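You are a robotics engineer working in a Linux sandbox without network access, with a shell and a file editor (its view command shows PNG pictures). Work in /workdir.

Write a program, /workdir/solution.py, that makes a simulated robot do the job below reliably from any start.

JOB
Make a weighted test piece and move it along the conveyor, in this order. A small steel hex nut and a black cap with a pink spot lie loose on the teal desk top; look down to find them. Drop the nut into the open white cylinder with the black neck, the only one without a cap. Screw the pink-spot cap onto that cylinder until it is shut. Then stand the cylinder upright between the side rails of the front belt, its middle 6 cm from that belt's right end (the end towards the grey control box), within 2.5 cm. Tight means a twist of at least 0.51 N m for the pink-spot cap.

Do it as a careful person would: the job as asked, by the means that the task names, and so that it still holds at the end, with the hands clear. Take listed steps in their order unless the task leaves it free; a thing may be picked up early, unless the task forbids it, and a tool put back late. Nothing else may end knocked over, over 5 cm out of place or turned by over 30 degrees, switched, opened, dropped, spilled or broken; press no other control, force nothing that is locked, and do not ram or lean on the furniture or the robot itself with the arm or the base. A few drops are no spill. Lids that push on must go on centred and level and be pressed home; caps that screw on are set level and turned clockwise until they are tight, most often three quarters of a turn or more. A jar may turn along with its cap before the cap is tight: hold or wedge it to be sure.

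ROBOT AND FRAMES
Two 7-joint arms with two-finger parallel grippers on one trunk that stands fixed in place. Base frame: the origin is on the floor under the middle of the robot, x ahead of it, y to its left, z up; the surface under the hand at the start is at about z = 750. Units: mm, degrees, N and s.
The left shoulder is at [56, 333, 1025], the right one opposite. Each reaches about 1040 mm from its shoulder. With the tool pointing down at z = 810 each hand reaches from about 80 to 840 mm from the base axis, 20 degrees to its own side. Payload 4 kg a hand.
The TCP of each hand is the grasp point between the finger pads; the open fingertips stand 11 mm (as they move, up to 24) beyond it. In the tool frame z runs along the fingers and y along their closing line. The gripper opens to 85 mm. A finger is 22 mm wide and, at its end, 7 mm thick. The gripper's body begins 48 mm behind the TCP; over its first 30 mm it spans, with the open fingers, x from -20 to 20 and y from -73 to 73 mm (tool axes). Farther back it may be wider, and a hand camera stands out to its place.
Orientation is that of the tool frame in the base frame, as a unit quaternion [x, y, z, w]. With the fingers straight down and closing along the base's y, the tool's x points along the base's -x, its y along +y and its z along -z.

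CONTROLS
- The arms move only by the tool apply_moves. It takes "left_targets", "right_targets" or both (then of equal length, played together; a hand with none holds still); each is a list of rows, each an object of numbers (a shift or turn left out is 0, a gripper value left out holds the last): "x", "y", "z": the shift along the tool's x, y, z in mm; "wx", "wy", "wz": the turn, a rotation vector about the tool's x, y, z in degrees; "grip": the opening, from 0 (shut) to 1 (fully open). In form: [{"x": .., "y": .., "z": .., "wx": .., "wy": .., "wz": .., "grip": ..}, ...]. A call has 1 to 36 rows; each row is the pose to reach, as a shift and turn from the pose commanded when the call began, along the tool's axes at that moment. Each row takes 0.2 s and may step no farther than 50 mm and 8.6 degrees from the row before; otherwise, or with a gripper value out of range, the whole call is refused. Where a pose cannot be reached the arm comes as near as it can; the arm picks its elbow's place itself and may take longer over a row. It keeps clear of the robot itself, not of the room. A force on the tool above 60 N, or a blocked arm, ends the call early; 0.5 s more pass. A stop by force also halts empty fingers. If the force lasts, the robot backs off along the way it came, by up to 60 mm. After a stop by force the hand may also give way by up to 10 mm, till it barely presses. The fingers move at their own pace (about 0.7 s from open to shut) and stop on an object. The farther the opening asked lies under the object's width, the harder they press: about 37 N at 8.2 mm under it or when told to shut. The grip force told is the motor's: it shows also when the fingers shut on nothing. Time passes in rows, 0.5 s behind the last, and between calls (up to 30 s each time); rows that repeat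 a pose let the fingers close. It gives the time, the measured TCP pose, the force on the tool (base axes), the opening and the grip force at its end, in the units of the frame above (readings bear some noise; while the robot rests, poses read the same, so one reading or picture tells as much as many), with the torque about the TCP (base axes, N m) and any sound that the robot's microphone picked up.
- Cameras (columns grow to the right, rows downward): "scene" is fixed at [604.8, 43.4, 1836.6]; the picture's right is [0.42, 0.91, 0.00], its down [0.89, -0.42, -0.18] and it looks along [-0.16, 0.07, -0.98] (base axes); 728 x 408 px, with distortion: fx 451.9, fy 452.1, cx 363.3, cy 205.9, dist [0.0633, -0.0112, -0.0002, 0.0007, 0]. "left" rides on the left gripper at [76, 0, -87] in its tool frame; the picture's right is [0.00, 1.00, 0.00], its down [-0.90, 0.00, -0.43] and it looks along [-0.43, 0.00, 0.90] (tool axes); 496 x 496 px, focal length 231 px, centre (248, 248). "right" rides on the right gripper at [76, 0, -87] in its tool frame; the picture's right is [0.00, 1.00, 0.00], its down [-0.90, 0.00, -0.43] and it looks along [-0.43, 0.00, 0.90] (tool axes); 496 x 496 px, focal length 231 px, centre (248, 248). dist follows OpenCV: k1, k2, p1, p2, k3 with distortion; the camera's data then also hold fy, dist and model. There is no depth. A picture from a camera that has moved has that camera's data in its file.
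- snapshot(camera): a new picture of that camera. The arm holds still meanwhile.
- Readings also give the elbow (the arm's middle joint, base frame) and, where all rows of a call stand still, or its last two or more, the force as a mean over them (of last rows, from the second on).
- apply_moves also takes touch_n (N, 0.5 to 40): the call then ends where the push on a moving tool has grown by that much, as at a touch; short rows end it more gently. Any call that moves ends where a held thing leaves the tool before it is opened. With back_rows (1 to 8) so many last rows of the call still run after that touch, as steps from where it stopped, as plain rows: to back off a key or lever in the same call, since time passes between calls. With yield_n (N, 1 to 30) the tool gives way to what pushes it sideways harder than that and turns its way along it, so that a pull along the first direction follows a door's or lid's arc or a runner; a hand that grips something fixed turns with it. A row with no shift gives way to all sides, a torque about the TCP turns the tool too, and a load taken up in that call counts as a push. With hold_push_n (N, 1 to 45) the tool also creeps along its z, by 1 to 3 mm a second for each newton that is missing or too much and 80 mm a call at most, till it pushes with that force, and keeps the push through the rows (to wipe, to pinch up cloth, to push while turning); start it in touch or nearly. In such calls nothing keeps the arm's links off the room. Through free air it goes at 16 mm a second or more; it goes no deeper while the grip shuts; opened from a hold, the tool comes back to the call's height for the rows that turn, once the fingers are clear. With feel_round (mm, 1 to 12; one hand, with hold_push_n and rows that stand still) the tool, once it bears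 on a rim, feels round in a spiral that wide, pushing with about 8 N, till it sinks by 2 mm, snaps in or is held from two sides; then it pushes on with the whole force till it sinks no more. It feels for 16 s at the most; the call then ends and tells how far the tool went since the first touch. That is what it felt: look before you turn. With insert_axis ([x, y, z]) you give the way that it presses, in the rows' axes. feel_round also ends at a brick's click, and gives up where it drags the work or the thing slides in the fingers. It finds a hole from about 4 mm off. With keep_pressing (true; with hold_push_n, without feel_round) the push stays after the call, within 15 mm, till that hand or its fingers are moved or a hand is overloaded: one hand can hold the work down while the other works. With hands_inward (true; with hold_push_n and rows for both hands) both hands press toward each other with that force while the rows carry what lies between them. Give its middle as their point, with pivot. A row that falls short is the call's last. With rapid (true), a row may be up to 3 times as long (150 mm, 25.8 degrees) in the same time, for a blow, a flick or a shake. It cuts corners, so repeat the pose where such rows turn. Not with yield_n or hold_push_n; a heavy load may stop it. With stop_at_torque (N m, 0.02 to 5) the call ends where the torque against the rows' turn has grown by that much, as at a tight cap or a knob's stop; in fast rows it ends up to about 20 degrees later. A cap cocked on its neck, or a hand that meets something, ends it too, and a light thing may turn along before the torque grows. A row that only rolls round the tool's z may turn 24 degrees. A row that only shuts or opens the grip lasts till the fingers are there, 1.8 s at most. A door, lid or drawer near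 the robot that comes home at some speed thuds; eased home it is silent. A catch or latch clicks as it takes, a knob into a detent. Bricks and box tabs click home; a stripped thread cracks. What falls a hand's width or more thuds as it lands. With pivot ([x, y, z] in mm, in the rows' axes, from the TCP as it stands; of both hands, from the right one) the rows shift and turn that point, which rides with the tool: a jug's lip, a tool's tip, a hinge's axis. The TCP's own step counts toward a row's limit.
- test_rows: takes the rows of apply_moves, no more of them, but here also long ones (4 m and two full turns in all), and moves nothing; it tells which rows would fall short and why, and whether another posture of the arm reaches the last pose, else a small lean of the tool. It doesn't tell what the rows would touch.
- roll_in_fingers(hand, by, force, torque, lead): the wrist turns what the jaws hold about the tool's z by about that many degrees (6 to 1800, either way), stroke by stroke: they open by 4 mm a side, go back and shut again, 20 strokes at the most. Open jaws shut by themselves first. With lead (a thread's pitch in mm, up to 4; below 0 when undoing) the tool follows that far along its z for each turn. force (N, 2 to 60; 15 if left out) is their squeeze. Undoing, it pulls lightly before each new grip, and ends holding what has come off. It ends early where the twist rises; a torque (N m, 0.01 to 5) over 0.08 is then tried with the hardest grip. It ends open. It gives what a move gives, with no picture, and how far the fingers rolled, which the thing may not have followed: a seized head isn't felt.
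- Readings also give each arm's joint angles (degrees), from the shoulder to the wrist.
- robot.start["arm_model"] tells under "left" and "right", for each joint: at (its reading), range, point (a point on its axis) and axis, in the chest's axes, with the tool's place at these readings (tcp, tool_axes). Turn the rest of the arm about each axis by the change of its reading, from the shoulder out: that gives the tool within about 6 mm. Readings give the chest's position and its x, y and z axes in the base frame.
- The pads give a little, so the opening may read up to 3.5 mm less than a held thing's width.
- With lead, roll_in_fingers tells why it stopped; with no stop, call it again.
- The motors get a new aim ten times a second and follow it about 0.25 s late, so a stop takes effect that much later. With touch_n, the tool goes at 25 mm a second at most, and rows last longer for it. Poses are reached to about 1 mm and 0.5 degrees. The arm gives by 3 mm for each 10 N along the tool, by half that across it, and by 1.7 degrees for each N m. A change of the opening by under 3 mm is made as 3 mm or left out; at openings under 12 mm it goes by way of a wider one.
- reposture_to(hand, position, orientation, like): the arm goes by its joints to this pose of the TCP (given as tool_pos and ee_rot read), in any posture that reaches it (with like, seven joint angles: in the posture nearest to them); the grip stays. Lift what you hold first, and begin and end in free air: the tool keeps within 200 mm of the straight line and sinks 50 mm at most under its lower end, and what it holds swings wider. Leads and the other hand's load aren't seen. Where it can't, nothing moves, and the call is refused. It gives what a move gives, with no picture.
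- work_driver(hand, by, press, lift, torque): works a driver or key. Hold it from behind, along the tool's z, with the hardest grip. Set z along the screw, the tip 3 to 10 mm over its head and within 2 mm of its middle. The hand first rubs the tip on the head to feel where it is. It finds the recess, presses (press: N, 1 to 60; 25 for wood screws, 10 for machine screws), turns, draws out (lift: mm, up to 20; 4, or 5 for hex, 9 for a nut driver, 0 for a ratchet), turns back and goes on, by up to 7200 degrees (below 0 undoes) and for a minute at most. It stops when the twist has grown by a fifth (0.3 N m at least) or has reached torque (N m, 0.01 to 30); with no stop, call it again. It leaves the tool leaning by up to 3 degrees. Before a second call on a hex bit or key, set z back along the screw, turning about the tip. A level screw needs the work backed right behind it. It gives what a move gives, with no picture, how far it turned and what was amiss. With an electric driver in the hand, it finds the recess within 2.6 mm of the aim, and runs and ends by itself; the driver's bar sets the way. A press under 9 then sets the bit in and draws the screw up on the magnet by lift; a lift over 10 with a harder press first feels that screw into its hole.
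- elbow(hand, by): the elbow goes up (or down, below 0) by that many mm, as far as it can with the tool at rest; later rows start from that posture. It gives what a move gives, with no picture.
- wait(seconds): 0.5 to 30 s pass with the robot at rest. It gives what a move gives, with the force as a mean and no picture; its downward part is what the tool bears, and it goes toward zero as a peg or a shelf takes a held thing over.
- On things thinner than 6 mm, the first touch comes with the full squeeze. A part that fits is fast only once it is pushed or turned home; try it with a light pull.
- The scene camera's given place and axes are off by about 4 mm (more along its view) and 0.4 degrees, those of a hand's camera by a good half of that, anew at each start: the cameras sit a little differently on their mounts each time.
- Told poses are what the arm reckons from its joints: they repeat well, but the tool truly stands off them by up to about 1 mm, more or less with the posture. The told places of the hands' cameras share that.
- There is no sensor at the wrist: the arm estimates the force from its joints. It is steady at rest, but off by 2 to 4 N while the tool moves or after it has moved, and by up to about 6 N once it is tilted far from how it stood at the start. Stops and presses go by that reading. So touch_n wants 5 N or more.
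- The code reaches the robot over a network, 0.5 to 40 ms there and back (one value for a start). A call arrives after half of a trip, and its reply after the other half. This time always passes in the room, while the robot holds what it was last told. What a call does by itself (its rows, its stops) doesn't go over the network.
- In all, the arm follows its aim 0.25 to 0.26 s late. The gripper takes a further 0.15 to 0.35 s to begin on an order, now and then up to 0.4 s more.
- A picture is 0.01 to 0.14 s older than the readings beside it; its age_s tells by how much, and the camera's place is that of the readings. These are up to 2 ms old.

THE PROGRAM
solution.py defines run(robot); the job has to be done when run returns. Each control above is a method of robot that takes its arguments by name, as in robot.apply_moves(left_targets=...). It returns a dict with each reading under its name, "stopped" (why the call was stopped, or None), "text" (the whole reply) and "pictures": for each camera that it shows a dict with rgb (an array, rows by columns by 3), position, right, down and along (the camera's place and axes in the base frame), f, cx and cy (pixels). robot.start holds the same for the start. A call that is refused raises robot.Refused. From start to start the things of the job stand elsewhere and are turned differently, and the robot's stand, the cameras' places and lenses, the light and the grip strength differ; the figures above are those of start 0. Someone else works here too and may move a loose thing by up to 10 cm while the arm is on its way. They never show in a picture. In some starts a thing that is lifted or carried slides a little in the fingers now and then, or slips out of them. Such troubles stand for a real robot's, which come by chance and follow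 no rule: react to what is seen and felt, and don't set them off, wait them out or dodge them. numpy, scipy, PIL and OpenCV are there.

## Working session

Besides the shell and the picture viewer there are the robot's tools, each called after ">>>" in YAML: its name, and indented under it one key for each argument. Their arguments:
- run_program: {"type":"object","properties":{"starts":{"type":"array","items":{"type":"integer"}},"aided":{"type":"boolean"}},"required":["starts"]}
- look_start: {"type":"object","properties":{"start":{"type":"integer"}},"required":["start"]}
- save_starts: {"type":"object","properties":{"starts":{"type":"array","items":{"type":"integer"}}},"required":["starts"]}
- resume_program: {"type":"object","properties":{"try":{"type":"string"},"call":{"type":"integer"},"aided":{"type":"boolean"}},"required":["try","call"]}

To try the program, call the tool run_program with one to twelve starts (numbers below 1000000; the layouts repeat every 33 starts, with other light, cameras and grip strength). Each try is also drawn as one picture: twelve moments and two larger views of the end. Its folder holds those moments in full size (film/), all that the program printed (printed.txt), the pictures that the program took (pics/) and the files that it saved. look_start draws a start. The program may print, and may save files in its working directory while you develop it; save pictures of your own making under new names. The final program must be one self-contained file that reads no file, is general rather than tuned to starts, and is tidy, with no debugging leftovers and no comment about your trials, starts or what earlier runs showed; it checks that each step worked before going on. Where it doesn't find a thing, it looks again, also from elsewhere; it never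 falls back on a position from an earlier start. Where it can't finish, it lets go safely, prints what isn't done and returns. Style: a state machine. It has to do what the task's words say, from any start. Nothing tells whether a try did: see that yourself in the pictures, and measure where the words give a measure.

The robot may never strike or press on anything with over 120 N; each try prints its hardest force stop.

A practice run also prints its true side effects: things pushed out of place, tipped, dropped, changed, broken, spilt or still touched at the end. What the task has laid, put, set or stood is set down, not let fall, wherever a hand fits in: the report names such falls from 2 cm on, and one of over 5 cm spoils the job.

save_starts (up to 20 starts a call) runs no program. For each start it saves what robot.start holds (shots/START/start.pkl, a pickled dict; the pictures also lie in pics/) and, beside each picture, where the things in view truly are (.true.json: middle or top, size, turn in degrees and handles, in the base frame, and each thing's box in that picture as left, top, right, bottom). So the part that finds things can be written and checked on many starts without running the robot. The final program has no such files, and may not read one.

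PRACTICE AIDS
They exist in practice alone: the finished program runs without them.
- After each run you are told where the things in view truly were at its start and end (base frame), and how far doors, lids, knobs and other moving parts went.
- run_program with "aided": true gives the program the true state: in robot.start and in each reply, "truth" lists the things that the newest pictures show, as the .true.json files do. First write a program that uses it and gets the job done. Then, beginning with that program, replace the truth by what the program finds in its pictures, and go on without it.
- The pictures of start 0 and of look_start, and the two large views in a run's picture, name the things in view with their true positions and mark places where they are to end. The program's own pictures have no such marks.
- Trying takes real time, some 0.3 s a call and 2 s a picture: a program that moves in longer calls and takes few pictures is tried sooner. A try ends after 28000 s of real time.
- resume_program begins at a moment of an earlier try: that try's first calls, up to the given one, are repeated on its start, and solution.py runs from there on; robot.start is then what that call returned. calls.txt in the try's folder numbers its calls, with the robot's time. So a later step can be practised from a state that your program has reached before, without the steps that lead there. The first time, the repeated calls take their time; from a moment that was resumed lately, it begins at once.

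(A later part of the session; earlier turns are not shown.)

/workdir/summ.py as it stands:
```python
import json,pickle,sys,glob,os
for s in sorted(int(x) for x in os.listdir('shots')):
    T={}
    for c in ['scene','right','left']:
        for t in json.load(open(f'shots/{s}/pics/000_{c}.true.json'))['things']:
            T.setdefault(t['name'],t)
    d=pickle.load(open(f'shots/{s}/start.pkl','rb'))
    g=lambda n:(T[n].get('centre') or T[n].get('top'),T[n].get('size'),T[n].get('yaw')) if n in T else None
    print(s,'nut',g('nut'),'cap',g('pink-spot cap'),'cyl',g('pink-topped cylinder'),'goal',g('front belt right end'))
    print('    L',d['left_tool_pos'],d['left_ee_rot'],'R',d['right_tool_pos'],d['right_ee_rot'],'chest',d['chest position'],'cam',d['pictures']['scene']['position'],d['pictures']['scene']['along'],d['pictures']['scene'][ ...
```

View /workdir/pics/z.png

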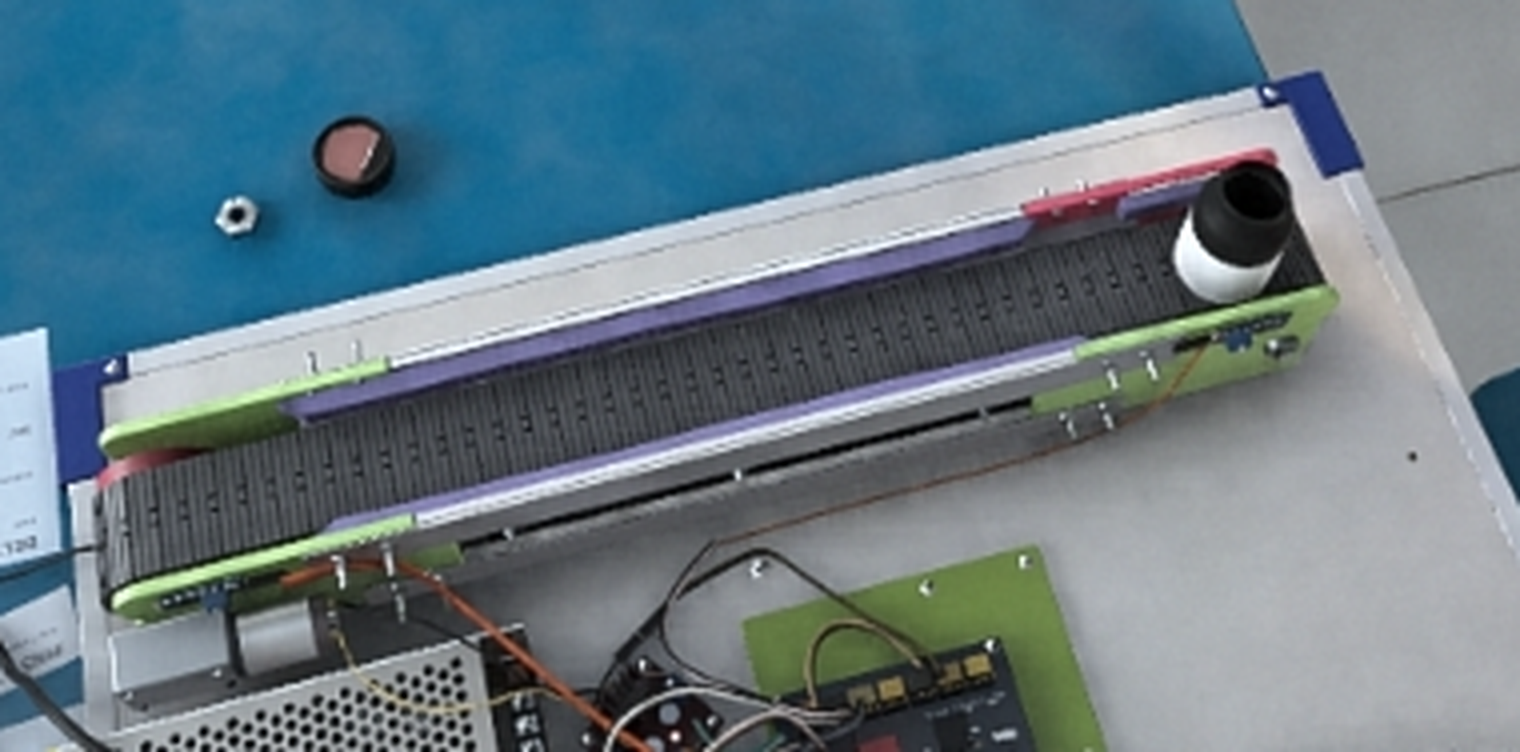

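>>> save_starts:
  starts: [20,21,22,23,24,25,26,27,28,29,30,31,32]

```text
shots/20: start.pkl, pics/000_scene.true.json, pics/000_right.true.json, pics/000_left.true.json
shots/21: start.pkl, pics/000_scene.true.json, pics/000_right.true.json, pics/000_left.true.json
shots/22: start.pkl, pics/000_scene.true.json, pics/000_right.true.json, pics/000_left.true.json
shots/23: start.pkl, pics/000_scene.true.json, pics/000_right.true.json, pics/000_left.true.json
shots/24: start.pkl, pics/000_scene.true.json, pics/000_right.true.json, pics/000_left.true.json
shots/25: start.pkl, pics/000_scene.true.json, pics/000_right.true.json, pics/000_left.true.json
shots/26: start.pkl, pics/000_scene.true.json, pics/000_right.true.json, pics/000_left.true.json
shots/27: start.pkl, pics/000_scene.true.json, pics/000_right.true.json, pics/000_left.true.json
shots/28: start.pkl, pics/000_scene.true.json, pics/000_right.true.json, pics/000_left.true.json
shots/29: start.pkl, pics/000_scene.true.json, pics/000_right.true.json, pics/000_left.true.json
shots/30: start.pkl, pics/000_scene.true.json, pics/000_right.true.json, pics/000_left.true.json
shots/31: start.pkl, pics/000_scene.true.json, pics/000_right.true.json, pics/000_left.true.json
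shots/32: start.pkl, pics/000_scene.true.json, pics/000_right.true.json, pics/000_left.true.json
```

```bash
cd /workdir && python3 summ.py | grep nut | tail -13 | sed 's/\.0//g; s/\[19, 16, 8\], //; s/\[37, 37, 12\], //; s/\[40, 40, 70\], //; s/\[72, 46\], //'
```

```text
20 nut ([411, -468, 754], -96) cap ([420, -120, 756], -90) cyl ([599, 239, 864], -90) goal ([598, -180, 829], -90)
21 nut ([491, -25, 754], -153) cap ([470, -70, 756], -90) cyl ([650, 289, 864], -90) goal ([648, -130, 829], -90)
22 nut ([337, -297, 754], 141) cap ([420, -120, 756], -90) cyl ([600, 239, 864], -90) goal ([598, -180, 829], -90)
23 nut ([301, -60, 754], 28) cap ([420, -70, 756], -90) cyl ([600, 289, 864], -90) goal ([598, -130, 829], -90)
24 nut ([286, -170, 754], -159) cap ([420, -120, 756], -90) cyl ([599, 239, 864], -90) goal ([598, -180, 829], -90)
25 nut ([334, -220, 754], -104) cap ([420, -20, 756], -90) cyl ([600, 339, 864], -90) goal ([598, -80, 829], -90)
26 nut ([358, -138, 754], 64) cap ([420, -20, 756], -90) cyl ([600, 339, 864], -90) goal ([598, -80, 829], -90)
27 nut ([268, -264, 754], -119) cap ([420, -20, 756], -90) cyl ([600, 339, 864], -90) goal ([598, -80, 829], -90)
28 nut ([462, -37, 754], -10) cap ([470, -120, 756], -90) cyl ([650, 239, 864], -90) goal ([648, -180, 829], -90)
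29 nut ([342, -9, 754], -138) cap ([420, -70, 756], -90) cyl ([600, 289, 864], -90) goal ([598, -130, 829], -90)
30 nut ([249, -178, 754], -2) cap ([420, -120, 756], -90) cyl ([600, 239, 864], -90) goal ([598, -180, 829], -90)
31 nut ([438, -147, 754], 96) cap ([470, -70, 756], -90) cyl ([650, 289, 864], -90) goal ([648, -130, 829], -90)
32 nut ([267, -102, 754], -6) cap ([420, -20, 756], -90) cyl ([600, 339, 864], -90) goal ([598, -80, 829], -90)
```

```bash
cd /workdir && mkdir -p dev && cat > dev/base.py <<'E'
import math, pickle
import numpy as np
import cv2
from scipy.spatial.transform import Rotation as Rot

def frame(z, x):
    z = np.array(z, float); z /= np.linalg.norm(z)
    x = np.array(x, float); x = x - z * (x @ z); x /= np.linalg.norm(x)
    return Rot.from_matrix(np.column_stack([x, np.cross(z, x), z]))

def down(yaw=0.0, lean=0.0):
    return Rot.from_euler('z', yaw, degrees=True) * Rot.from_euler('y', 180 - lean, degrees=True)

class Bot:
    def __init__(s, robot):
        s.r = robot; s.last = robot.start; s.n = 0
    def pose(s, h):
        return np.array(s.last[h + '_tool_pos'], float), Rot.from_quat(s.last[h + '_ee_rot'])
    def rows(s, h, p, R, step=40, turn=7.5, grip=None):
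        p0, R0 = s.pose(h)
        d = R0.inv().apply(np.array(p, float) - p0)
        w = (R0.inv() * (R or R0)).as_rotvec(degrees=True) if R is not None else np.zeros(3)
        n = max(1, math.ceil(np.linalg.norm(d) / step), math.ceil(np.linalg.norm(w) / turn))
        out = []
        for i in range(1, n + 1):
            row = dict(zip(('x', 'y', 'z', 'wx', 'wy', 'wz'), map(float, np.r_[d, w] * i / n)))
            if grip is not None: row['grip'] = grip
            out.append(row)
        return out
    def move(s, h, p, R=None, step=40, turn=7.5, grip=None, **kw):
        for _ in range(5):
            rows = s.rows(h, p, R, step, turn, grip)
            s.last = s.r.apply_moves(**{h + '_targets': rows[:36]}, **kw)
            if len(rows) <= 36 or s.last['stopped']: break
        s.say(h, 'move')
        return s.last
    def grip(s, h, g):
        s.last = s.r.apply_moves(**{h + '_targets': [{'grip': g}]}); s.say(h, 'grip')
    def say(s, h, tag):
        L = s.last
        print(tag, h, L['clock'], L[h + '_tool_pos'], L[h + '_ee_rot'], 'F', L[h + '_force'], 'T', L[h + '_wrist_torque'], 'open', L[h + '_opening'], L[h + '_finger_force'], 'q', L[h + '_joint angles'], L['stopped'], list(L.get('pictures', {})))
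    def snap(s, cam, tag=''):
        r = s.r.snapshot(camera=cam)
        s.n += 1
        pickle.dump(r, open(f'snap{s.n:02d}_{cam}{tag}.pkl', 'wb'))
        return r
E
sed -i 's/(R or R0)/R/' dev/base.py
cat dev/base.py > solution.py; cat >> solution.py <<'E'

def run(robot):
    b = Bot(robot)
    T = {t['name']: t for t in robot.start['truth']}
    cyl = np.array(T['pink-topped cylinder']['centre']); cap = np.array(T['pink-spot cap']['centre']); nut = np.array(T['nut']['centre'])
    goal = np.array(T['front belt right end']['top'])
    b.move('left', cyl + [-40, 0, 130], down())
    print(b.last['text'])
    r = b.snap('left'); print(r['text'], r.keys())
    b.move('left', cyl + [0, 0, 70], down())
    b.snap('left')
    b.move('left', cyl + [0, 60, 100], down(-90, 30))
    b.snap('left')
    b.move('left', cyl + [0, 70, 20], down(-90, 75))
    b.snap('left')
    b.move('right', nut + [0, 0, 60], down())
    b.snap('right')
    b.move('right', cap + [0, 0, 60], down())
    b.snap('right')
    b.move('right', cap + [0, 0, 200], down())
    b.move('right', goal + [-40, 0, 100], down())
    b.snap('right')
    b.snap('scene')
    print(robot.test_rows(left_targets=b.rows('left', goal + [0, 0, 40], down(-90, 75), 100, 30)))
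E
```

```text
(no output)
```

>>> run_program:
  starts: [0]
  aided: true

```text
start 0: the program ran to its end; ended at 14 s after 17 calls; force stops 0; side effects: none; picture: runs/003_start0/film.png
truly, at the start (base frame, mm): nut middle [304.0, -63.0, 754.0], turned 73.0 degrees; pink-topped cylinder middle [650.0, 289.0, 864.0], turned -90.0 degrees; front belt right end top [648.0, -130.0, 829.0], turned -90.0 degrees; pink-spot cap middle [470.0, -70.0, 756.0], turned -90.0 degrees; front drive wheel middle [640.0, -166.0, 801.0], turned to 0.0 degrees (shut 0.0, open 360.0); sensor lead middle [634.0, -178.0, 759.0]; speed table note middle [569.0, -271.0, 751.0], its own corners [[516.0, -221.0, 750.0], [516.0, -321.0, 750.0], [621.0, -321.0, 750.0], [621.0, -221.0, 750.0]], 100% lying open; front belt selector middle [546.0, -372.0, 802.0], turned to 0.0 degrees (shut -45.0, open 45.0); power switch middle [609.0, -360.0, 796.0], turned to 11.0 degrees (shut -11.0, open 11.0); control lead middle [729.0, -187.0, 788.0]; pin note middle [661.0, -261.0, 750.0], its own corners [[637.0, -220.0, 750.0], [656.0, -308.0, 750.0], [686.0, -301.0, 750.0], [667.0, -213.0, 750.0]], 100% lying open; rear belt selector middle [546.0, -438.0, 802.0], turned to 0.0 degrees (shut -45.0, open 45.0)
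truly, at the end (base frame, mm): nut middle [304.0, -63.0, 754.0], turned 73.0 degrees; pink-topped cylinder middle [650.0, 289.0, 864.0], turned -90.0 degrees; front belt right end top [648.0, -130.0, 829.0], turned -90.0 degrees; front drive wheel middle [640.0, -166.0, 801.0], turned to 0.0 degrees (shut 0.0, open 360.0); front idler wheel middle [641.0, 309.0, 801.0], turned to 0.0 degrees (shut 0.0, open 360.0); sensor lead middle [634.0, -178.0, 759.0]; control lead middle [729.0, -187.0, 788.0]; pink-spot cap middle [470.0, -70.0, 756.0], turned -90.0 degrees; pin note middle [661.0, -261.0, 750.0], its own corners [[637.0, -220.0, 750.0], [656.0, -308.0, 750.0], [686.0, -301.0, 750.0], [667.0, -213.0, 750.0]], 100% lying open; speed table note middle [569.0, -271.0, 751.0], its own corners [[516.0, -221.0, 750.0], [516.0, -321.0, 750.0], [621.0, -321.0, 750.0], [621.0, -221.0, 750.0]], 100% lying open; power switch middle [609.0, -360.0, 796.0], turned to 11.0 degrees (shut -11.0, open 11.0); rear idler wheel middle [893.0, 318.0, 801.0], turned to 0.0 degrees (shut 0.0, open 360.0); wiring list middle [807.0, -256.0, 750.0], turned -87.0 degrees; rear drive wheel middle [893.0, -154.0, 801.0], turned to 0.0 degrees (shut 0.0, open 360.0); rear belt selector middle [546.0, -438.0, 802.0], turned to 0.0 degrees (shut -45.0, open 45.0); mains cord middle [725.0, -428.0, 757.0]
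truly, parts that move: front drive wheel turns from 0 (shut) to 360 (open) degrees: 0 at the start, 0 to 0 on the way, 0 at the end; front belt selector turns from -45 (shut) to 45 (open) degrees: 0 at the start, 0 to 0 on the way, 0 at the end; power switch turns from -11 (shut) to 11 (open) degrees: 11 at the start, 11 to 11 on the way, 11 at the end; rear belt selector turns from -45 (shut) to 45 (open) degrees: 0 at the start, 0 to 0 on the way, 0 at the end; front idler wheel turns from 0 (shut) to 360 (open) degrees: 0 at the start, 0 to 0 on the way, 0 at the end; rear idler wheel turns from 0 (shut) to 360 (open) degrees: 0 at the start, 0 to 0 on the way, 0 at the end; jog button slides from 0 (shut) to 3 (open) mm: -0 at the start, -0 to -0 on the way, -0 at the end; rear drive wheel turns from 0 (shut) to 360 (open) degrees: 0 at the start, 0 to 0 on the way, 0 at the end
0, 801.0], 'now': 0.0, 'shut_open': [0.0, 360.0]}, {'name': 'front idler wheel', 'centre': [641.0, 309.0, 801.0], 'moves': 'turns', 'axis': [1.0, 0.0, 0.0], 'pivot': [647.0, 309.0, 801.0], 'now': 0.0, 'shut_open': [0.0, 360.0]}, {'name': 'sensor lead', 'centre': [634.0, -178.0, 759.0], 'corners': [[673.0, -40.0, 765.0], [662.0, -43.0, 764.0], [619.0, -328.0, 755.0], [619.0, -328.0, 755.0]], 'top_z': 765.0}, {'name': 'control lead', 'centre': [729.0, -187.0, 788.0], 'corners': [[831.0, -58.0, 794.0], [830.0, -48.0, 785.0], [631.0, -326.0, 759.0], [631.0, -326.0, 759.0]], 'top_z': 808.0}, {'name': 'pink-spot cap', 'centre': [470.0, -70.0, 756.0], 'size': [37.0, 37.0, 12.0], 'yaw': -90.0, 'tilt': 0, 'foot_top_z': [750.0, 762.0]}, {'name': 'pin note', 'centre': [661.0, -261.0, 750.0], 'corners': [[686.0, -301.0, 750.0], [667.0, -213.0, 750.0], [637.0, -220.0, 750.0], [656.0, -308.0, 750.0]], 'top_z':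 751.0, 'own_corners': [[637.0, -220.0, 750.0], [656.0, -308.0, 750.0], [686.0, -301.0, 750.0], [667.0, -213.0, 750.0]], 'lies_open': 1.0}, {'name': 'speed table note', 'centre': [569.0, -271.0, 751.0], 'corners': [[621.0, -321.0, 750.0], [621.0, -221.0, 750.0], [516.0, -221.0, 750.0], [516.0, -321.0, 750.0]], 'top_z': 751.0, 'own_corners': [[516.0, -221.0, 750.0], [516.0, -321.0, 750.0], [621.0, -321.0, 750.0], [621.0, -221.0, 750.0]], 'lies_open': 1.0}, {'name': 'power switch', 'centre': [609.0, -360.0, 796.0], 'handles': [[610.0, -360.0, 800.0]], 'moves': 'turns', 'axis': [0.0, 1.0, 0.0], 'pivot': [609.0, -360.0, 795.0], 'now': 11.0, 'shut_open': [-11.0, 11.0]}, {'name': 'rear idler wheel', 'centre': [893.0, 318.0, 801.0], 'moves': 'turns', 'axis': [1.0, 0.0, 0.0], 'pivot': [899.0, 318.0, 801.0], 'now': 0.0, 'shut_open': [0.0, 360.0]}, {'name': 'wiring list', 'centre': [807.0, -256.0, 750.0], 'size': [105.0, 235.0, 0.0], 'yaw': -87.0, 'tilt': 0, 'foot_top_z': [750.0, 750.0]}, {'name': 'rear drive wheel', 'centre': [893.0, -154.0, 801.0], 'moves': 'turns', 'axis': [1.0, 0.0, 0.0], 'pivot': [898.0, -154.0, 801.0], 'now': 0.0, 'shut_open': [0.0, 360.0]}, {'name': 'rear belt selector', 'centre': [546.0, -438.0, 802.0], 'handles': [[546.0, -438.0, 807.0]], 'moves': 'turns', 'axis': [0.0, 0.0, -1.0], 'pivot': [546.0, -438.0, 792.0], 'now': 0.0, 'shut_open': [-45.0, 45.0]}, {'name': 'mains cord', 'centre': [725.0, -428.0, 757.0], 'corners': [[841.0, -76.0, 764.0], [841.0, -76.0, 764.0], [699.0, -732.0, 753.0], [728.0, -741.0, 753.0]], 'top_z': 799.0}], 'pictures': {}}
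```

```bash
cd /workdir && ls runs/003_start0 runs/003_start0/*/ | head -80; cut -c1-330 runs/003_start0/printed.txt | head -70; cat runs/003_start0/calls.txt | head -5
```

```text
runs/003_start0:
calls.txt
film
film.png
pics
printed.txt
snap01_left.pkl
snap02_left.pkl
snap03_left.pkl
snap04_left.pkl
snap05_right.pkl
snap06_right.pkl
snap07_right.pkl
snap08_scene.pkl
solution.py

runs/003_start0/film/:
00_0s.png
01_0s.png
02_5s.png
03_5s.png
04_5s.png
05_12s.png
06_12s.png
07_14s.png
08_14s.png
09_14s.png
10_14s.png
11_14s.png

runs/003_start0/pics/:
000_left.json
000_left.png
000_right.json
000_right.png
000_scene.json
000_scene.png
002_left.json
002_left.png
004_left.json
004_left.png
007_left.json
007_left.png
009_left.json
009_left.png
011_right.json
011_right.png
013_right.json
013_right.png
017_right.json
017_right.png
018_scene.json
018_scene.png
move left 2.3 [610.1, 289.2, 993.2] [0.0, 1.0, 0.0, -0.001] F [-1.5, 1.4, -1.4] T [-0.2, -0.12, 0.09] open 85.1 0.0 q [-21.8, 47.6, -60.4, 64.9, 39.9, 87.6, 149.8] None []
clock: 2.3
left_tool_pos: [610.1, 289.2, 993.2]
left_ee_rot: [0.0, 1.0, 0.0, -0.001]
left_force: [-1.5, 1.4, -1.4]
left_wrist_torque: [-0.2, -0.12, 0.09]
left_opening: 85.1
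left_finger_force: 0.0
left_joint angles: [-21.8, 47.6, -60.4, 64.9, 39.9, 87.6, 149.8]
left_elbow: [342.1, 452.0, 1313.0]
right_tool_pos: [443.0, -122.9, 1088.9]
right_ee_rot: [0.0, 1.0, 0.0, 0.0]
right_force: [1.1, 0.3, 0.5]
right_wrist_torque: [-0.03, 0.2, 0.04]
right_opening: 85.1
right_finger_force: 0.0
right_joint angles: [8.2, 19.4, -29.4, 77.6, 9.5, 85.4, 143.0]
right_elbow: [197.1, -317.2, 1423.1]
left joints allow a turn about the tool's z of: [30.0, -360.0]
chest position: [-0.1, -0.0, 1024.7]
chest axes: [[1.0, -0.0001, 0.0], [0.0001, 1.0, 0.0], [0.0, 0.0, 1.0]]
taken dict_keys(['stopped', 'text', 'taken', 'truth', 'pictures'])
move left 3.2 [649.6, 288.3, 935.0] [0.0, 1.0, 0.0, -0.002] F [-0.7, -0.1, -1.1] T [0.0, -0.14, 0.02] open 85.1 0.1 q [-18.5, 54.5, -56.9, 61.1, 43.2, 84.0, 150.9] None []
move left 5.5 [649.4, 316.4, 946.9] [0.322, 0.938, -0.089, 0.09] F [-0.8, 0.9, -0.4] T [-0.1, -0.27, 0.02] open 85.1 0.0 q [-28.1, 86.9, -128.4, 70.2, 95.1, 113.5, 175.3] None []
move left 6.2 [649.3, 316.7, 945.4] [0.321, 0.939, -0.087, 0.089] F [-0.6, 0.6, -1.1] T [-0.1, -0.23, 0.11] open 85.1 0.1 q [-28.1, 86.9, -128.1, 70.3, 95.1, 113.5, 175.2] None []
move right 8.4 [303.6, -63.2, 814.0] [0.0, 1.0, -0.001, 0.0] F [0.6, -0.4, 1.0] T [-0.12, 0.22, 0.08] open 85.1 0.0 q [29.4, 31.4, -24.5, 120.1, 23.3, 33.2, 109.4] None []
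move right 9.9 [470.9, -69.7, 816.0] [0.0, 1.0, 0.0, -0.003] F [-0.2, -1.6, -0.4] T [0.12, -0.03, 0.19] open 85.1 0.2 q [16.3, 42.6, -25.4, 95.4, 23.0, 47.5, 128.4] None []
move right 12.0 [469.5, -70.8, 955.4] [0.0, 1.0, 0.001, 0.002] F [-0.7, -0.5, 0.3] T [-0.18, 0.1, 0.15] open 85.1 0.1 q [13.8, 31.3, -29.4, 85.9, 16.2, 66.8, 133.9] None []
move right 14.1 [606.8, -129.3, 931.0] [0.0, 1.0, 0.001, 0.003] F [0.7, -0.3, 0.9] T [-0.03, 0.16, 0.02] open 85.1 0.0 q [7.2, 45.0, -27.2, 65.1, 19.7, 73.9, 147.2] None []
{'stopped': None, 'text': 'left hand would fall short: row 1, 2, 3, 4, 5 (row 1: joint 7 at its end (1 is at the shoulder); short by 13.0 mm and 2.0 degrees; another posture of the arm reaches the last pose)', 'left hand would fall short': 'row 1, 2, 3, 4, 5 (row 1: joint 7 at its end (1 is at the shoulder); short by 13.0 mm and
1 2.3 s apply_moves
2 2.3 s snapshot
3 3.2 s apply_moves
4 3.2 s snapshot
5 5.5 s apply_moves
```

```bash
cd /workdir && cat > dev/mont.py <<'E'
import sys
from PIL import Image
# usage: mont.py out cols scale files...
out,cols,sc=sys.argv[1],int(sys.argv[2]),float(sys.argv[3])
ims=[Image.open(f).convert('RGB') for f in sys.argv[4:]]
ims=[i.resize((int(i.width*sc),int(i.height*sc)),Image.LANCZOS) for i in ims]
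w=max(i.width for i in ims);h=max(i.height for i in ims)
W=Image.new('RGB',(w*cols,h*((len(ims)+cols-1)//cols)))
for k,i in enumerate(ims): W.paste(i,((k%cols)*w,(k//cols)*h))
W.save(out)
E
cd runs/003_start0/pics; python3 /workdir/dev/mont.py /workdir/pics/a.png 3 1.2 002_left.png 004_left.png 007_left.png 011_right.png 013_right.png 017_right.png
```

```text
(no output)
```

View /workdir/pics/a.png

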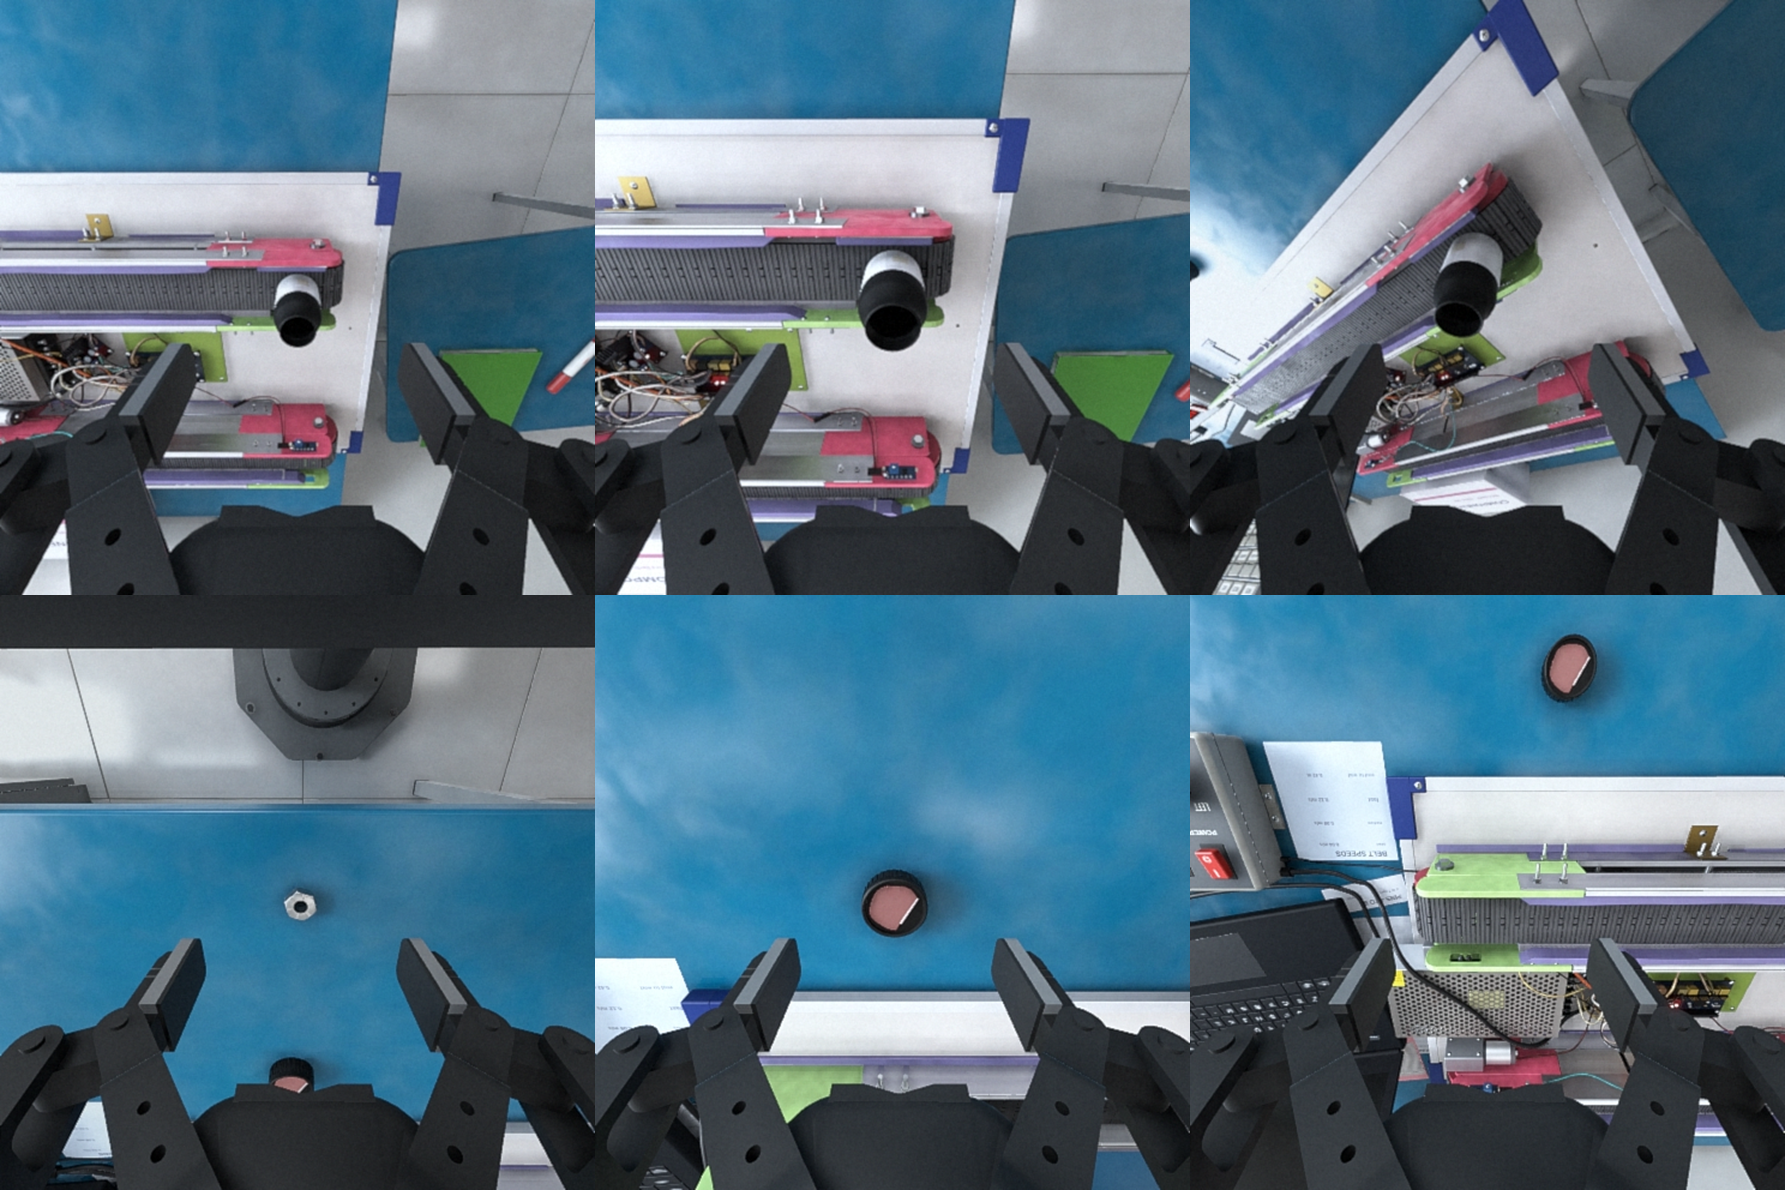

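```bash
cd /workdir && cat > dev/kin.py <<'E'
import numpy as np, pickle
from scipy.spatial.transform import Rotation as Rot
from scipy.optimize import least_squares
class Kin:
    def __init__(s, start, h):
        m = start['arm_model'][h]
        A = np.array(start['chest axes']).T; o = np.array(start['chest position'])
        s.q0 = np.array(m['at']); s.lim = np.array(m['range'])
        s.P = np.array(m['point']) @ A.T + o; s.A = np.array(m['axis']) @ A.T
        s.A /= np.linalg.norm(s.A, axis=1)[:, None]
        s.tcp = A @ np.array(m['tcp']) + o; s.R = A @ np.array(m['tool_axes']).T
    def fk(s, q):
        R = np.eye(3); t = np.zeros(3); pts = []; ax = []
        Rs = Rot.from_rotvec(s.A * np.radians(np.array(q) - s.q0)[:, None]).as_matrix()
        for i in range(7):
            pts.append(R @ s.P[i] + t); ax.append(R @ s.A[i])
            t = t + R @ (s.P[i] - Rs[i] @ s.P[i]); R = R @ Rs[i]
        return R @ s.tcp + t, R @ s.R, np.array(pts), np.array(ax)
    def ik(s, p, R, q, it=100, margin=3):
        q = np.array(q, float)
        for _ in range(it):
            x, M, pts, ax = s.fk(q)
            e = np.r_[p - x, 300 * Rot.from_matrix(R @ M.T).as_rotvec()]
            if np.linalg.norm(e) < 0.3: break
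            J = np.vstack([np.cross(ax, x - pts).T, 300 * ax.T])
            dq = J.T @ np.linalg.solve(J @ J.T + 100 * np.eye(6), e)
            dq = np.degrees(dq); dq *= min(1, 15 / abs(dq).max())
            q = np.clip(q + dq, s.lim[:, 0] + margin, s.lim[:, 1] - margin)
        return q, np.linalg.norm(e)
E
cat > dev/t1.py <<'E'
import sys; sys.path.insert(0,'dev')
from kin import *; from base import *
np.set_printoptions(precision=0,suppress=True,linewidth=200)
st=pickle.load(open('shots/0/start.pkl','rb'))
L=Kin(st,'left'); R=Kin(st,'right')
print(L.fk([-28.1, 86.9, -128.4, 70.2, 95.1, 113.5, 175.3])[0], R.fk([29.4, 31.4, -24.5, 120.1, 23.3, 33.2, 109.4])[0])
print(np.linalg.norm(np.diff(np.vstack([L.P[[1,3,5]],L.tcp]),axis=0),axis=1))
rng=np.random.default_rng(0)
def sols(K,p,Rm,n=40):
    out=[]
    for i in range(n):
        q,e=K.ik(np.array(p,float),Rm.as_matrix(),rng.uniform(K.lim[:,0],K.lim[:,1])*.8)
        if e<1 and q[1]>0:
            out.append((np.min(np.minimum(q-K.lim[:,0],K.lim[:,1]-q)),q,K.fk(q)[2][3],K.fk(q)[2][5]))
    out.sort(key=lambda a:-a[0]); return out
def side(az,pitch,up):
    z=[np.cos(np.radians(az))*np.cos(np.radians(pitch)),np.sin(np.radians(az))*np.cos(np.radians(pitch)),-np.sin(np.radians(pitch))]
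    return frame(z,[0,0,1 if up else -1])
for p in ([600,339,868],[700,289,868],[600,-100,868],[700,-50,868],[450,80,780]):
  for az in (-90,-60,-30,0):
    o=sols(L,p,side(az,10,True))
    print(p,az,len(o),[(round(a[0]),a[1],a[2]) for a in o[:1]])
E
python3 dev/t1.py
```

```text
[650. 316. 947.] [303. -64. 814.]
[421. 314. 310.]
[600, 339, 868] -90 14 [(23, array([-55., 103., -94.,  60.,  23.,  84.,  92.]), array([287., 673., 934.]))]
[600, 339, 868] -60 12 [(40, array([-70.,  86., -63.,  97., -23.,  36., 123.]), array([ 194.,  727., 1061.]))]
[600, 339, 868] -30 15 [(18, array([-77.,  98., -71., 127.,  17., -23.,  87.]), array([148., 738., 973.]))]
[600, 339, 868] 0 11 [(4, array([ -51.,  105.,  -69.,  141., -164.,   93.,  -91.]), array([308., 653., 919.]))]
[700, 289, 868] -90 11 [(28, array([-36.,  96., -74.,  35.,   0.,  89., 104.]), array([393., 585., 989.]))]
[700, 289, 868] -60 17 [(41, array([-27.,  66.,  -4.,  85.,  93., -76., -30.]), array([ 400.,  509., 1196.]))]
[700, 289, 868] -30 20 [(32, array([-57.,  88., -64., 113.,  32., -30.,  58.]), array([ 283.,  687., 1045.]))]
[700, 289, 868] 0 11 [(22, array([-37.,  92., -66., 123.,   6., -86.,  72.]), array([ 392.,  589., 1016.]))]
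[600, -100, 868] -90 19 [(54, array([ -3.,  72., -30.,  80., 105., -53., -34.]), array([ 459.,  358., 1157.]))]
[600, -100, 868] -60 17 [(37, array([ -3.,  71., -40., 108.,  39., -50.,  25.]), array([ 455.,  361., 1167.]))]
[600, -100, 868] -30 17 [(31, array([  8.,  82., -57., 114.,  -3., -85.,  57.]), array([ 473.,  282., 1087.]))]
[600, -100, 868] 0 11 [(48, array([ 84.,  69.,  37.,  97., -80., -42.,  10.]), array([ 107.,  -62., 1171.]))]
[700, -50, 868] -90 18 [(48, array([ -2.,  78., -23.,  55., 113., -67., -53.]), array([ 471.,  351., 1114.]))]
[700, -50, 868] -60 17 [(53, array([ -9.,  72., -38.,  92.,  61., -39.,   3.]), array([ 453.,  402., 1156.]))]
[700, -50, 868] -30 10 [(40, array([  1.,  75., -47., 105.,   2., -67.,  45.]), array([ 465.,  329., 1138.]))]
[700, -50, 868] 0 17 [(53, array([ 50.,  64.,   3.,  92., -56., -63.,  18.]), array([ 305.,   42., 1209.]))]
[450, 80, 780] -90 19 [(37, array([-33.,  82., -35., 108., 121., -46., -11.]), array([ 404.,  564., 1088.]))]
[450, 80, 780] -60 15 [(13, array([-54., 111., -54., 132.,  36., -28.,  89.]), array([284., 655., 879.]))]
[450, 80, 780] -30 0 []
[450, 80, 780] 0 9 [(15, array([ 84.,  79.,  15., 130., -70., -73., -33.]), array([ 107.,  -81., 1101.]))]
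```

```bash
cd /workdir && cat >> dev/base.py <<'E'

def side(az,pitch,up=True):
    z=[np.cos(np.radians(az))*np.cos(np.radians(pitch)),np.sin(np.radians(az))*np.cos(np.radians(pitch)),-np.sin(np.radians(pitch))]
    return frame(z,[0,0,1 if up else -1])
def repo(b,h,p,R,like=None):
    kw={'like':list(map(float,like))} if like is not None else {}
    b.last=b.r.reposture_to(hand=h,position=list(map(float,p)),orientation=list(map(float,R.as_quat())),**kw); b.say(h,'repo')
E
cat dev/base.py > solution.py; cat >> solution.py <<'E'

def run(robot):
    b = Bot(robot)
    T = {t['name']: t for t in robot.start['truth']}
    cyl = np.array(T['pink-topped cylinder']['centre']); cap = np.array(T['pink-spot cap']['centre']); nut = np.array(T['nut']['centre'])
    goal = np.array(T['front belt right end']['top'])
    repo(b,'left', cyl + [0, 90, 120], side(-90,10), [-40,80,-60,60,30,70,60])
    b.snap('left'); b.snap('scene')
    b.move('left', cyl + [0, 90, 20], side(-90,5))
    b.snap('left'); b.snap('scene')
    b.move('left', cyl + [0, 50, 15], side(-90,5))
    b.snap('left')
    b.move('left', cyl + [0, 0, 10], side(-90,5),step=8,touch_n=8)
    b.snap('left'); b.snap('scene')
    repo(b,'right', cyl + [-110, -60, 40], side(35,0), [-40,80,-60,60,30,70,60])
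    b.snap('right')
    b.move('right', cyl + [-110, -60, -20], side(35,-10))
    b.snap('right'); b.snap('scene')
    print(' '*3000)
E
```

```text
(no output)
```

>>> run_program:
  starts: [0]
  aided: true

```text
start 0: the program ran to its end; ended at 18 s after 16 calls; force stops 0; side effects: none; picture: runs/004_start0/film.png
truly, at the start (base frame, mm): nut middle [304.0, -63.0, 754.0], turned 73.0 degrees; pink-topped cylinder middle [650.0, 289.0, 864.0], turned -90.0 degrees; front belt right end top [648.0, -130.0, 829.0], turned -90.0 degrees; pink-spot cap middle [470.0, -70.0, 756.0], turned -90.0 degrees; front drive wheel middle [640.0, -166.0, 801.0], turned to 0.0 degrees (shut 0.0, open 360.0); sensor lead middle [634.0, -178.0, 759.0]; speed table note middle [569.0, -271.0, 751.0], its own corners [[516.0, -221.0, 750.0], [516.0, -321.0, 750.0], [621.0, -321.0, 750.0], [621.0, -221.0, 750.0]], 100% lying open; front belt selector middle [546.0, -372.0, 802.0], turned to 0.0 degrees (shut -45.0, open 45.0); power switch middle [609.0, -360.0, 796.0], turned to 11.0 degrees (shut -11.0, open 11.0); control lead middle [729.0, -187.0, 788.0]; pin note middle [661.0, -261.0, 750.0], its own corners [[637.0, -220.0, 750.0], [656.0, -308.0, 750.0], [686.0, -301.0, 750.0], [667.0, -213.0, 750.0]], 100% lying open; rear belt selector middle [546.0, -438.0, 802.0], turned to 0.0 degrees (shut -45.0, open 45.0)
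truly, at the end (base frame, mm): nut middle [304.0, -63.0, 754.0], turned 73.0 degrees; pink-topped cylinder middle [650.0, 289.0, 864.0], turned -90.0 degrees; front belt right end top [648.0, -130.0, 829.0], turned -90.0 degrees; front idler wheel middle [641.0, 309.0, 801.0], turned to 0.0 degrees (shut 0.0, open 360.0); rear idler wheel middle [893.0, 318.0, 801.0], turned to 0.0 degrees (shut 0.0, open 360.0); pink-spot cap middle [470.0, -70.0, 756.0], turned -90.0 degrees; front drive wheel middle [640.0, -166.0, 801.0], turned to 0.0 degrees (shut 0.0, open 360.0); sensor lead middle [634.0, -178.0, 759.0]
truly, parts that move: front drive wheel turns from 0 (shut) to 360 (open) degrees: 0 at the start, 0 to 0 on the way, 0 at the end; front belt selector turns from -45 (shut) to 45 (open) degrees: 0 at the start, 0 to 0 on the way, 0 at the end; power switch turns from -11 (shut) to 11 (open) degrees: 11 at the start, 11 to 11 on the way, 11 at the end; rear belt selector turns from -45 (shut) to 45 (open) degrees: 0 at the start, 0 to 0 on the way, 0 at the end; front idler wheel turns from 0 (shut) to 360 (open) degrees: 0 at the start, 0 to 0 on the way, 0 at the end; rear idler wheel turns from 0 (shut) to 360 (open) degrees: 0 at the start, 0 to 0 on the way, 0 at the end
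```

```bash
cd /workdir/runs/004_start0; cut -c1-250 printed.txt; ls pics/*.png; cd pics;  python3 /workdir/dev/mont.py /workdir/pics/a.png 3 1.2 $(ls 0*[1-9]_left.png 010_left.png 0*[1-9]_right.png 2>/dev/null)
```

```text
repo left 3.9 [650.2, 379.2, 983.7] [-0.54, 0.541, -0.456, -0.455] F [-2.9, -3.2, 1.3] T [0.22, -0.23, 0.34] open 85.1 0.0 q [-47.1, 88.4, -84.5, 40.0, 4.9, 96.7, 93.7] None []
move left 5.1 [649.3, 378.6, 884.7] [0.523, -0.522, 0.475, 0.478] F [-3.1, -1.4, -1.0] T [-0.05, -0.27, 0.3] open 85.1 0.1 q [-45.5, 99.2, -84.6, 35.3, 8.0, 98.6, 101.4] None []
move left 6.0 [650.3, 340.3, 878.3] [-0.521, 0.523, -0.478, -0.477] F [-2.0, -0.8, 0.0] T [-0.09, -0.17, 0.25] open 85.1 0.0 q [-46.0, 99.7, -84.0, 43.3, 7.8, 91.0, 101.4] None []
move left 8.6 [650.5, 288.0, 873.9] [0.52, -0.52, 0.479, 0.479] F [-2.3, -1.6, 0.6] T [-0.02, -0.22, 0.23] open 85.1 0.0 q [-45.4, 100.3, -83.4, 51.3, 7.3, 82.4, 101.0] None []
repo right 17.2 [540.0, 228.5, 903.5] [0.674, 0.213, 0.674, -0.213] F [2.9, -0.2, -5.8] T [0.53, -0.59, 0.67] open 85.1 0.0 q [76.5, 66.6, 25.7, 104.9, -30.1, -69.0, -14.8] None []
move right 18.3 [539.8, 229.4, 846.0] [0.612, 0.194, 0.731, -0.231] F [4.1, -2.3, -5.9] T [0.57, -0.65, 1.0] open 85.1 0.1 q [75.7, 82.0, 24.3, 95.2, -38.2, -82.5, -16.8] None []
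                                                                                                                                                                                                                                                          
pics/000_left.png
pics/000_right.png
pics/000_scene.png
pics/002_left.png
pics/003_scene.png
pics/005_left.png
pics/006_scene.png
pics/008_left.png
pics/010_left.png
pics/011_scene.png
pics/014_right.png
pics/016_right.png
pics/017_scene.png
```

View /workdir/pics/a.png

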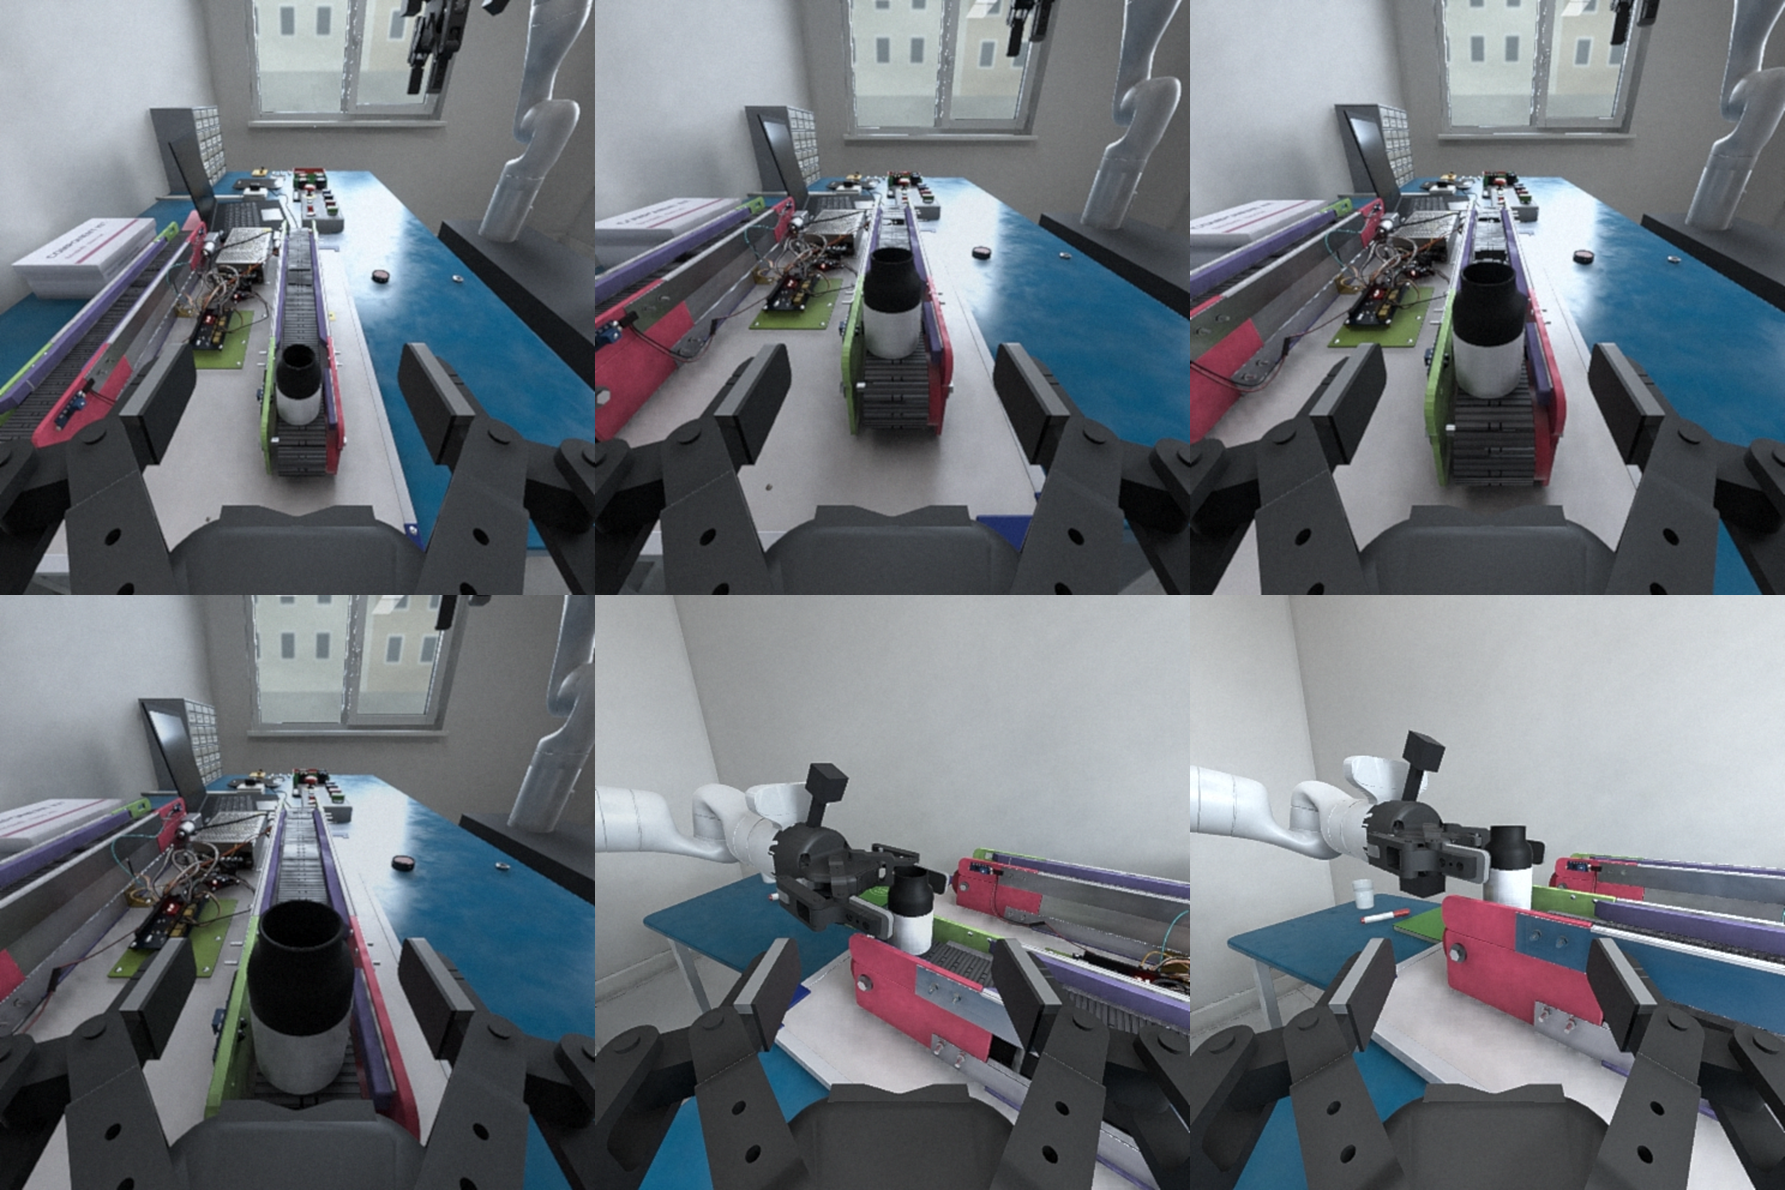

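```bash
cd /workdir && cat > dev/cam.py <<'E'
import json, numpy as np, cv2
from PIL import Image
def load(path):
    p=json.load(open(path+'.json'))
    for k in ('position','right','down','along'): p[k]=np.array(p[k],float)
    p['rgb']=np.array(Image.open(path+'.png').convert('RGB')); return p
def project(p,X):
    d=np.asarray(X,float)-p['position']
    z=d@p['along']; x=d@p['right']/z; y=d@p['down']/z
    if 'dist' in p:
        k1,k2,p1,p2,k3=p['dist']; r2=x*x+y*y; s=1+r2*(k1+r2*(k2+r2*k3))
        x,y=x*s+2*p1*x*y+p2*(r2+2*x*x),y*s+p1*(r2+2*y*y)+2*p2*x*y
    return np.stack([p['cx']+p['f']*x,p['cy']+p.get('fy',p['f'])*y],-1)
def plane(p,o,u,v,ur,vr,res,gamma=1,grid=10):
    U,V=np.meshgrid(np.arange(ur[0],ur[1],res),np.arange(vr[0],vr[1],res))
    X=np.array(o,float)+U[...,None]*np.array(u,float)+V[...,None]*np.array(v,float)
    m=project(p,X).astype(np.float32)-0.5
    im=cv2.remap(p['rgb'],m[...,0],m[...,1],cv2.INTER_CUBIC)
    im=(255*(im/255.)**gamma).astype(np.uint8)
    if grid:
        for a in range(int(np.ceil(ur[0]/grid))*grid,int(ur[1]),grid):
            c=int(round((a-ur[0])/res)); im[::6,c]=(255,255,0); cv2.putText(im,str(a),(c+1,10),0,.35,(255,255,0))
        for a in range(int(np.ceil(vr[0]/grid))*grid,int(vr[1]),grid):
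            c=int(round((a-vr[0])/res)); im[c,::6]=(255,255,0); cv2.putText(im,str(abs(a)),(1,c-1),0,.35,(255,255,0))
    return im
E
cat > dev/t2.py <<'E'
import sys; sys.path.insert(0,'dev')
from cam import *
p=load('runs/004_start0/pics/016_right')
d=np.array([650,289,0])-p['position']; d[2]=0; d/=np.linalg.norm(d); print(p['position'])
a=plane(p,[650,289,0],[d[1],-d[0],0],[0,0,-1],(-40,40),(-910,-820),1/6,.6)
p=load('runs/004_start0/pics/010_left')
b=plane(p,[650,289,899],[-1,0,0],[0,1,0],(-40,40),(-45,45),1/6,.5)
p=load('runs/004_start0/pics/016_right')
c=plane(p,[618,289,0],[0,-1,0],[0,0,-1],(-40,80),(-880,-790),1/6,.8)
Image.fromarray(np.hstack([a,b,c])).save('pics/a.png')
p=load('runs/003_start0/pics/017_right')
a=plane(p,[0,0,829],[0,1,0],[1,0,0],(-230,50),(570,720),1/3,.8,20)
b=plane(p,[0,0,845],[0,1,0],[1,0,0],(-230,50),(570,720),1/3,.8,20)
p=load('shots/6/pics/000_scene')
c=plane(p,[-50,0,829],[0,1,0],[1,0,0],(-230,330),(570,720),1/3,.8,20)
Image.fromarray(np.vstack([np.hstack([a,b]),c])).save('pics/b.png')
E
python3 dev/t2.py
```

```text
[459.2 171.9 904.3]
```

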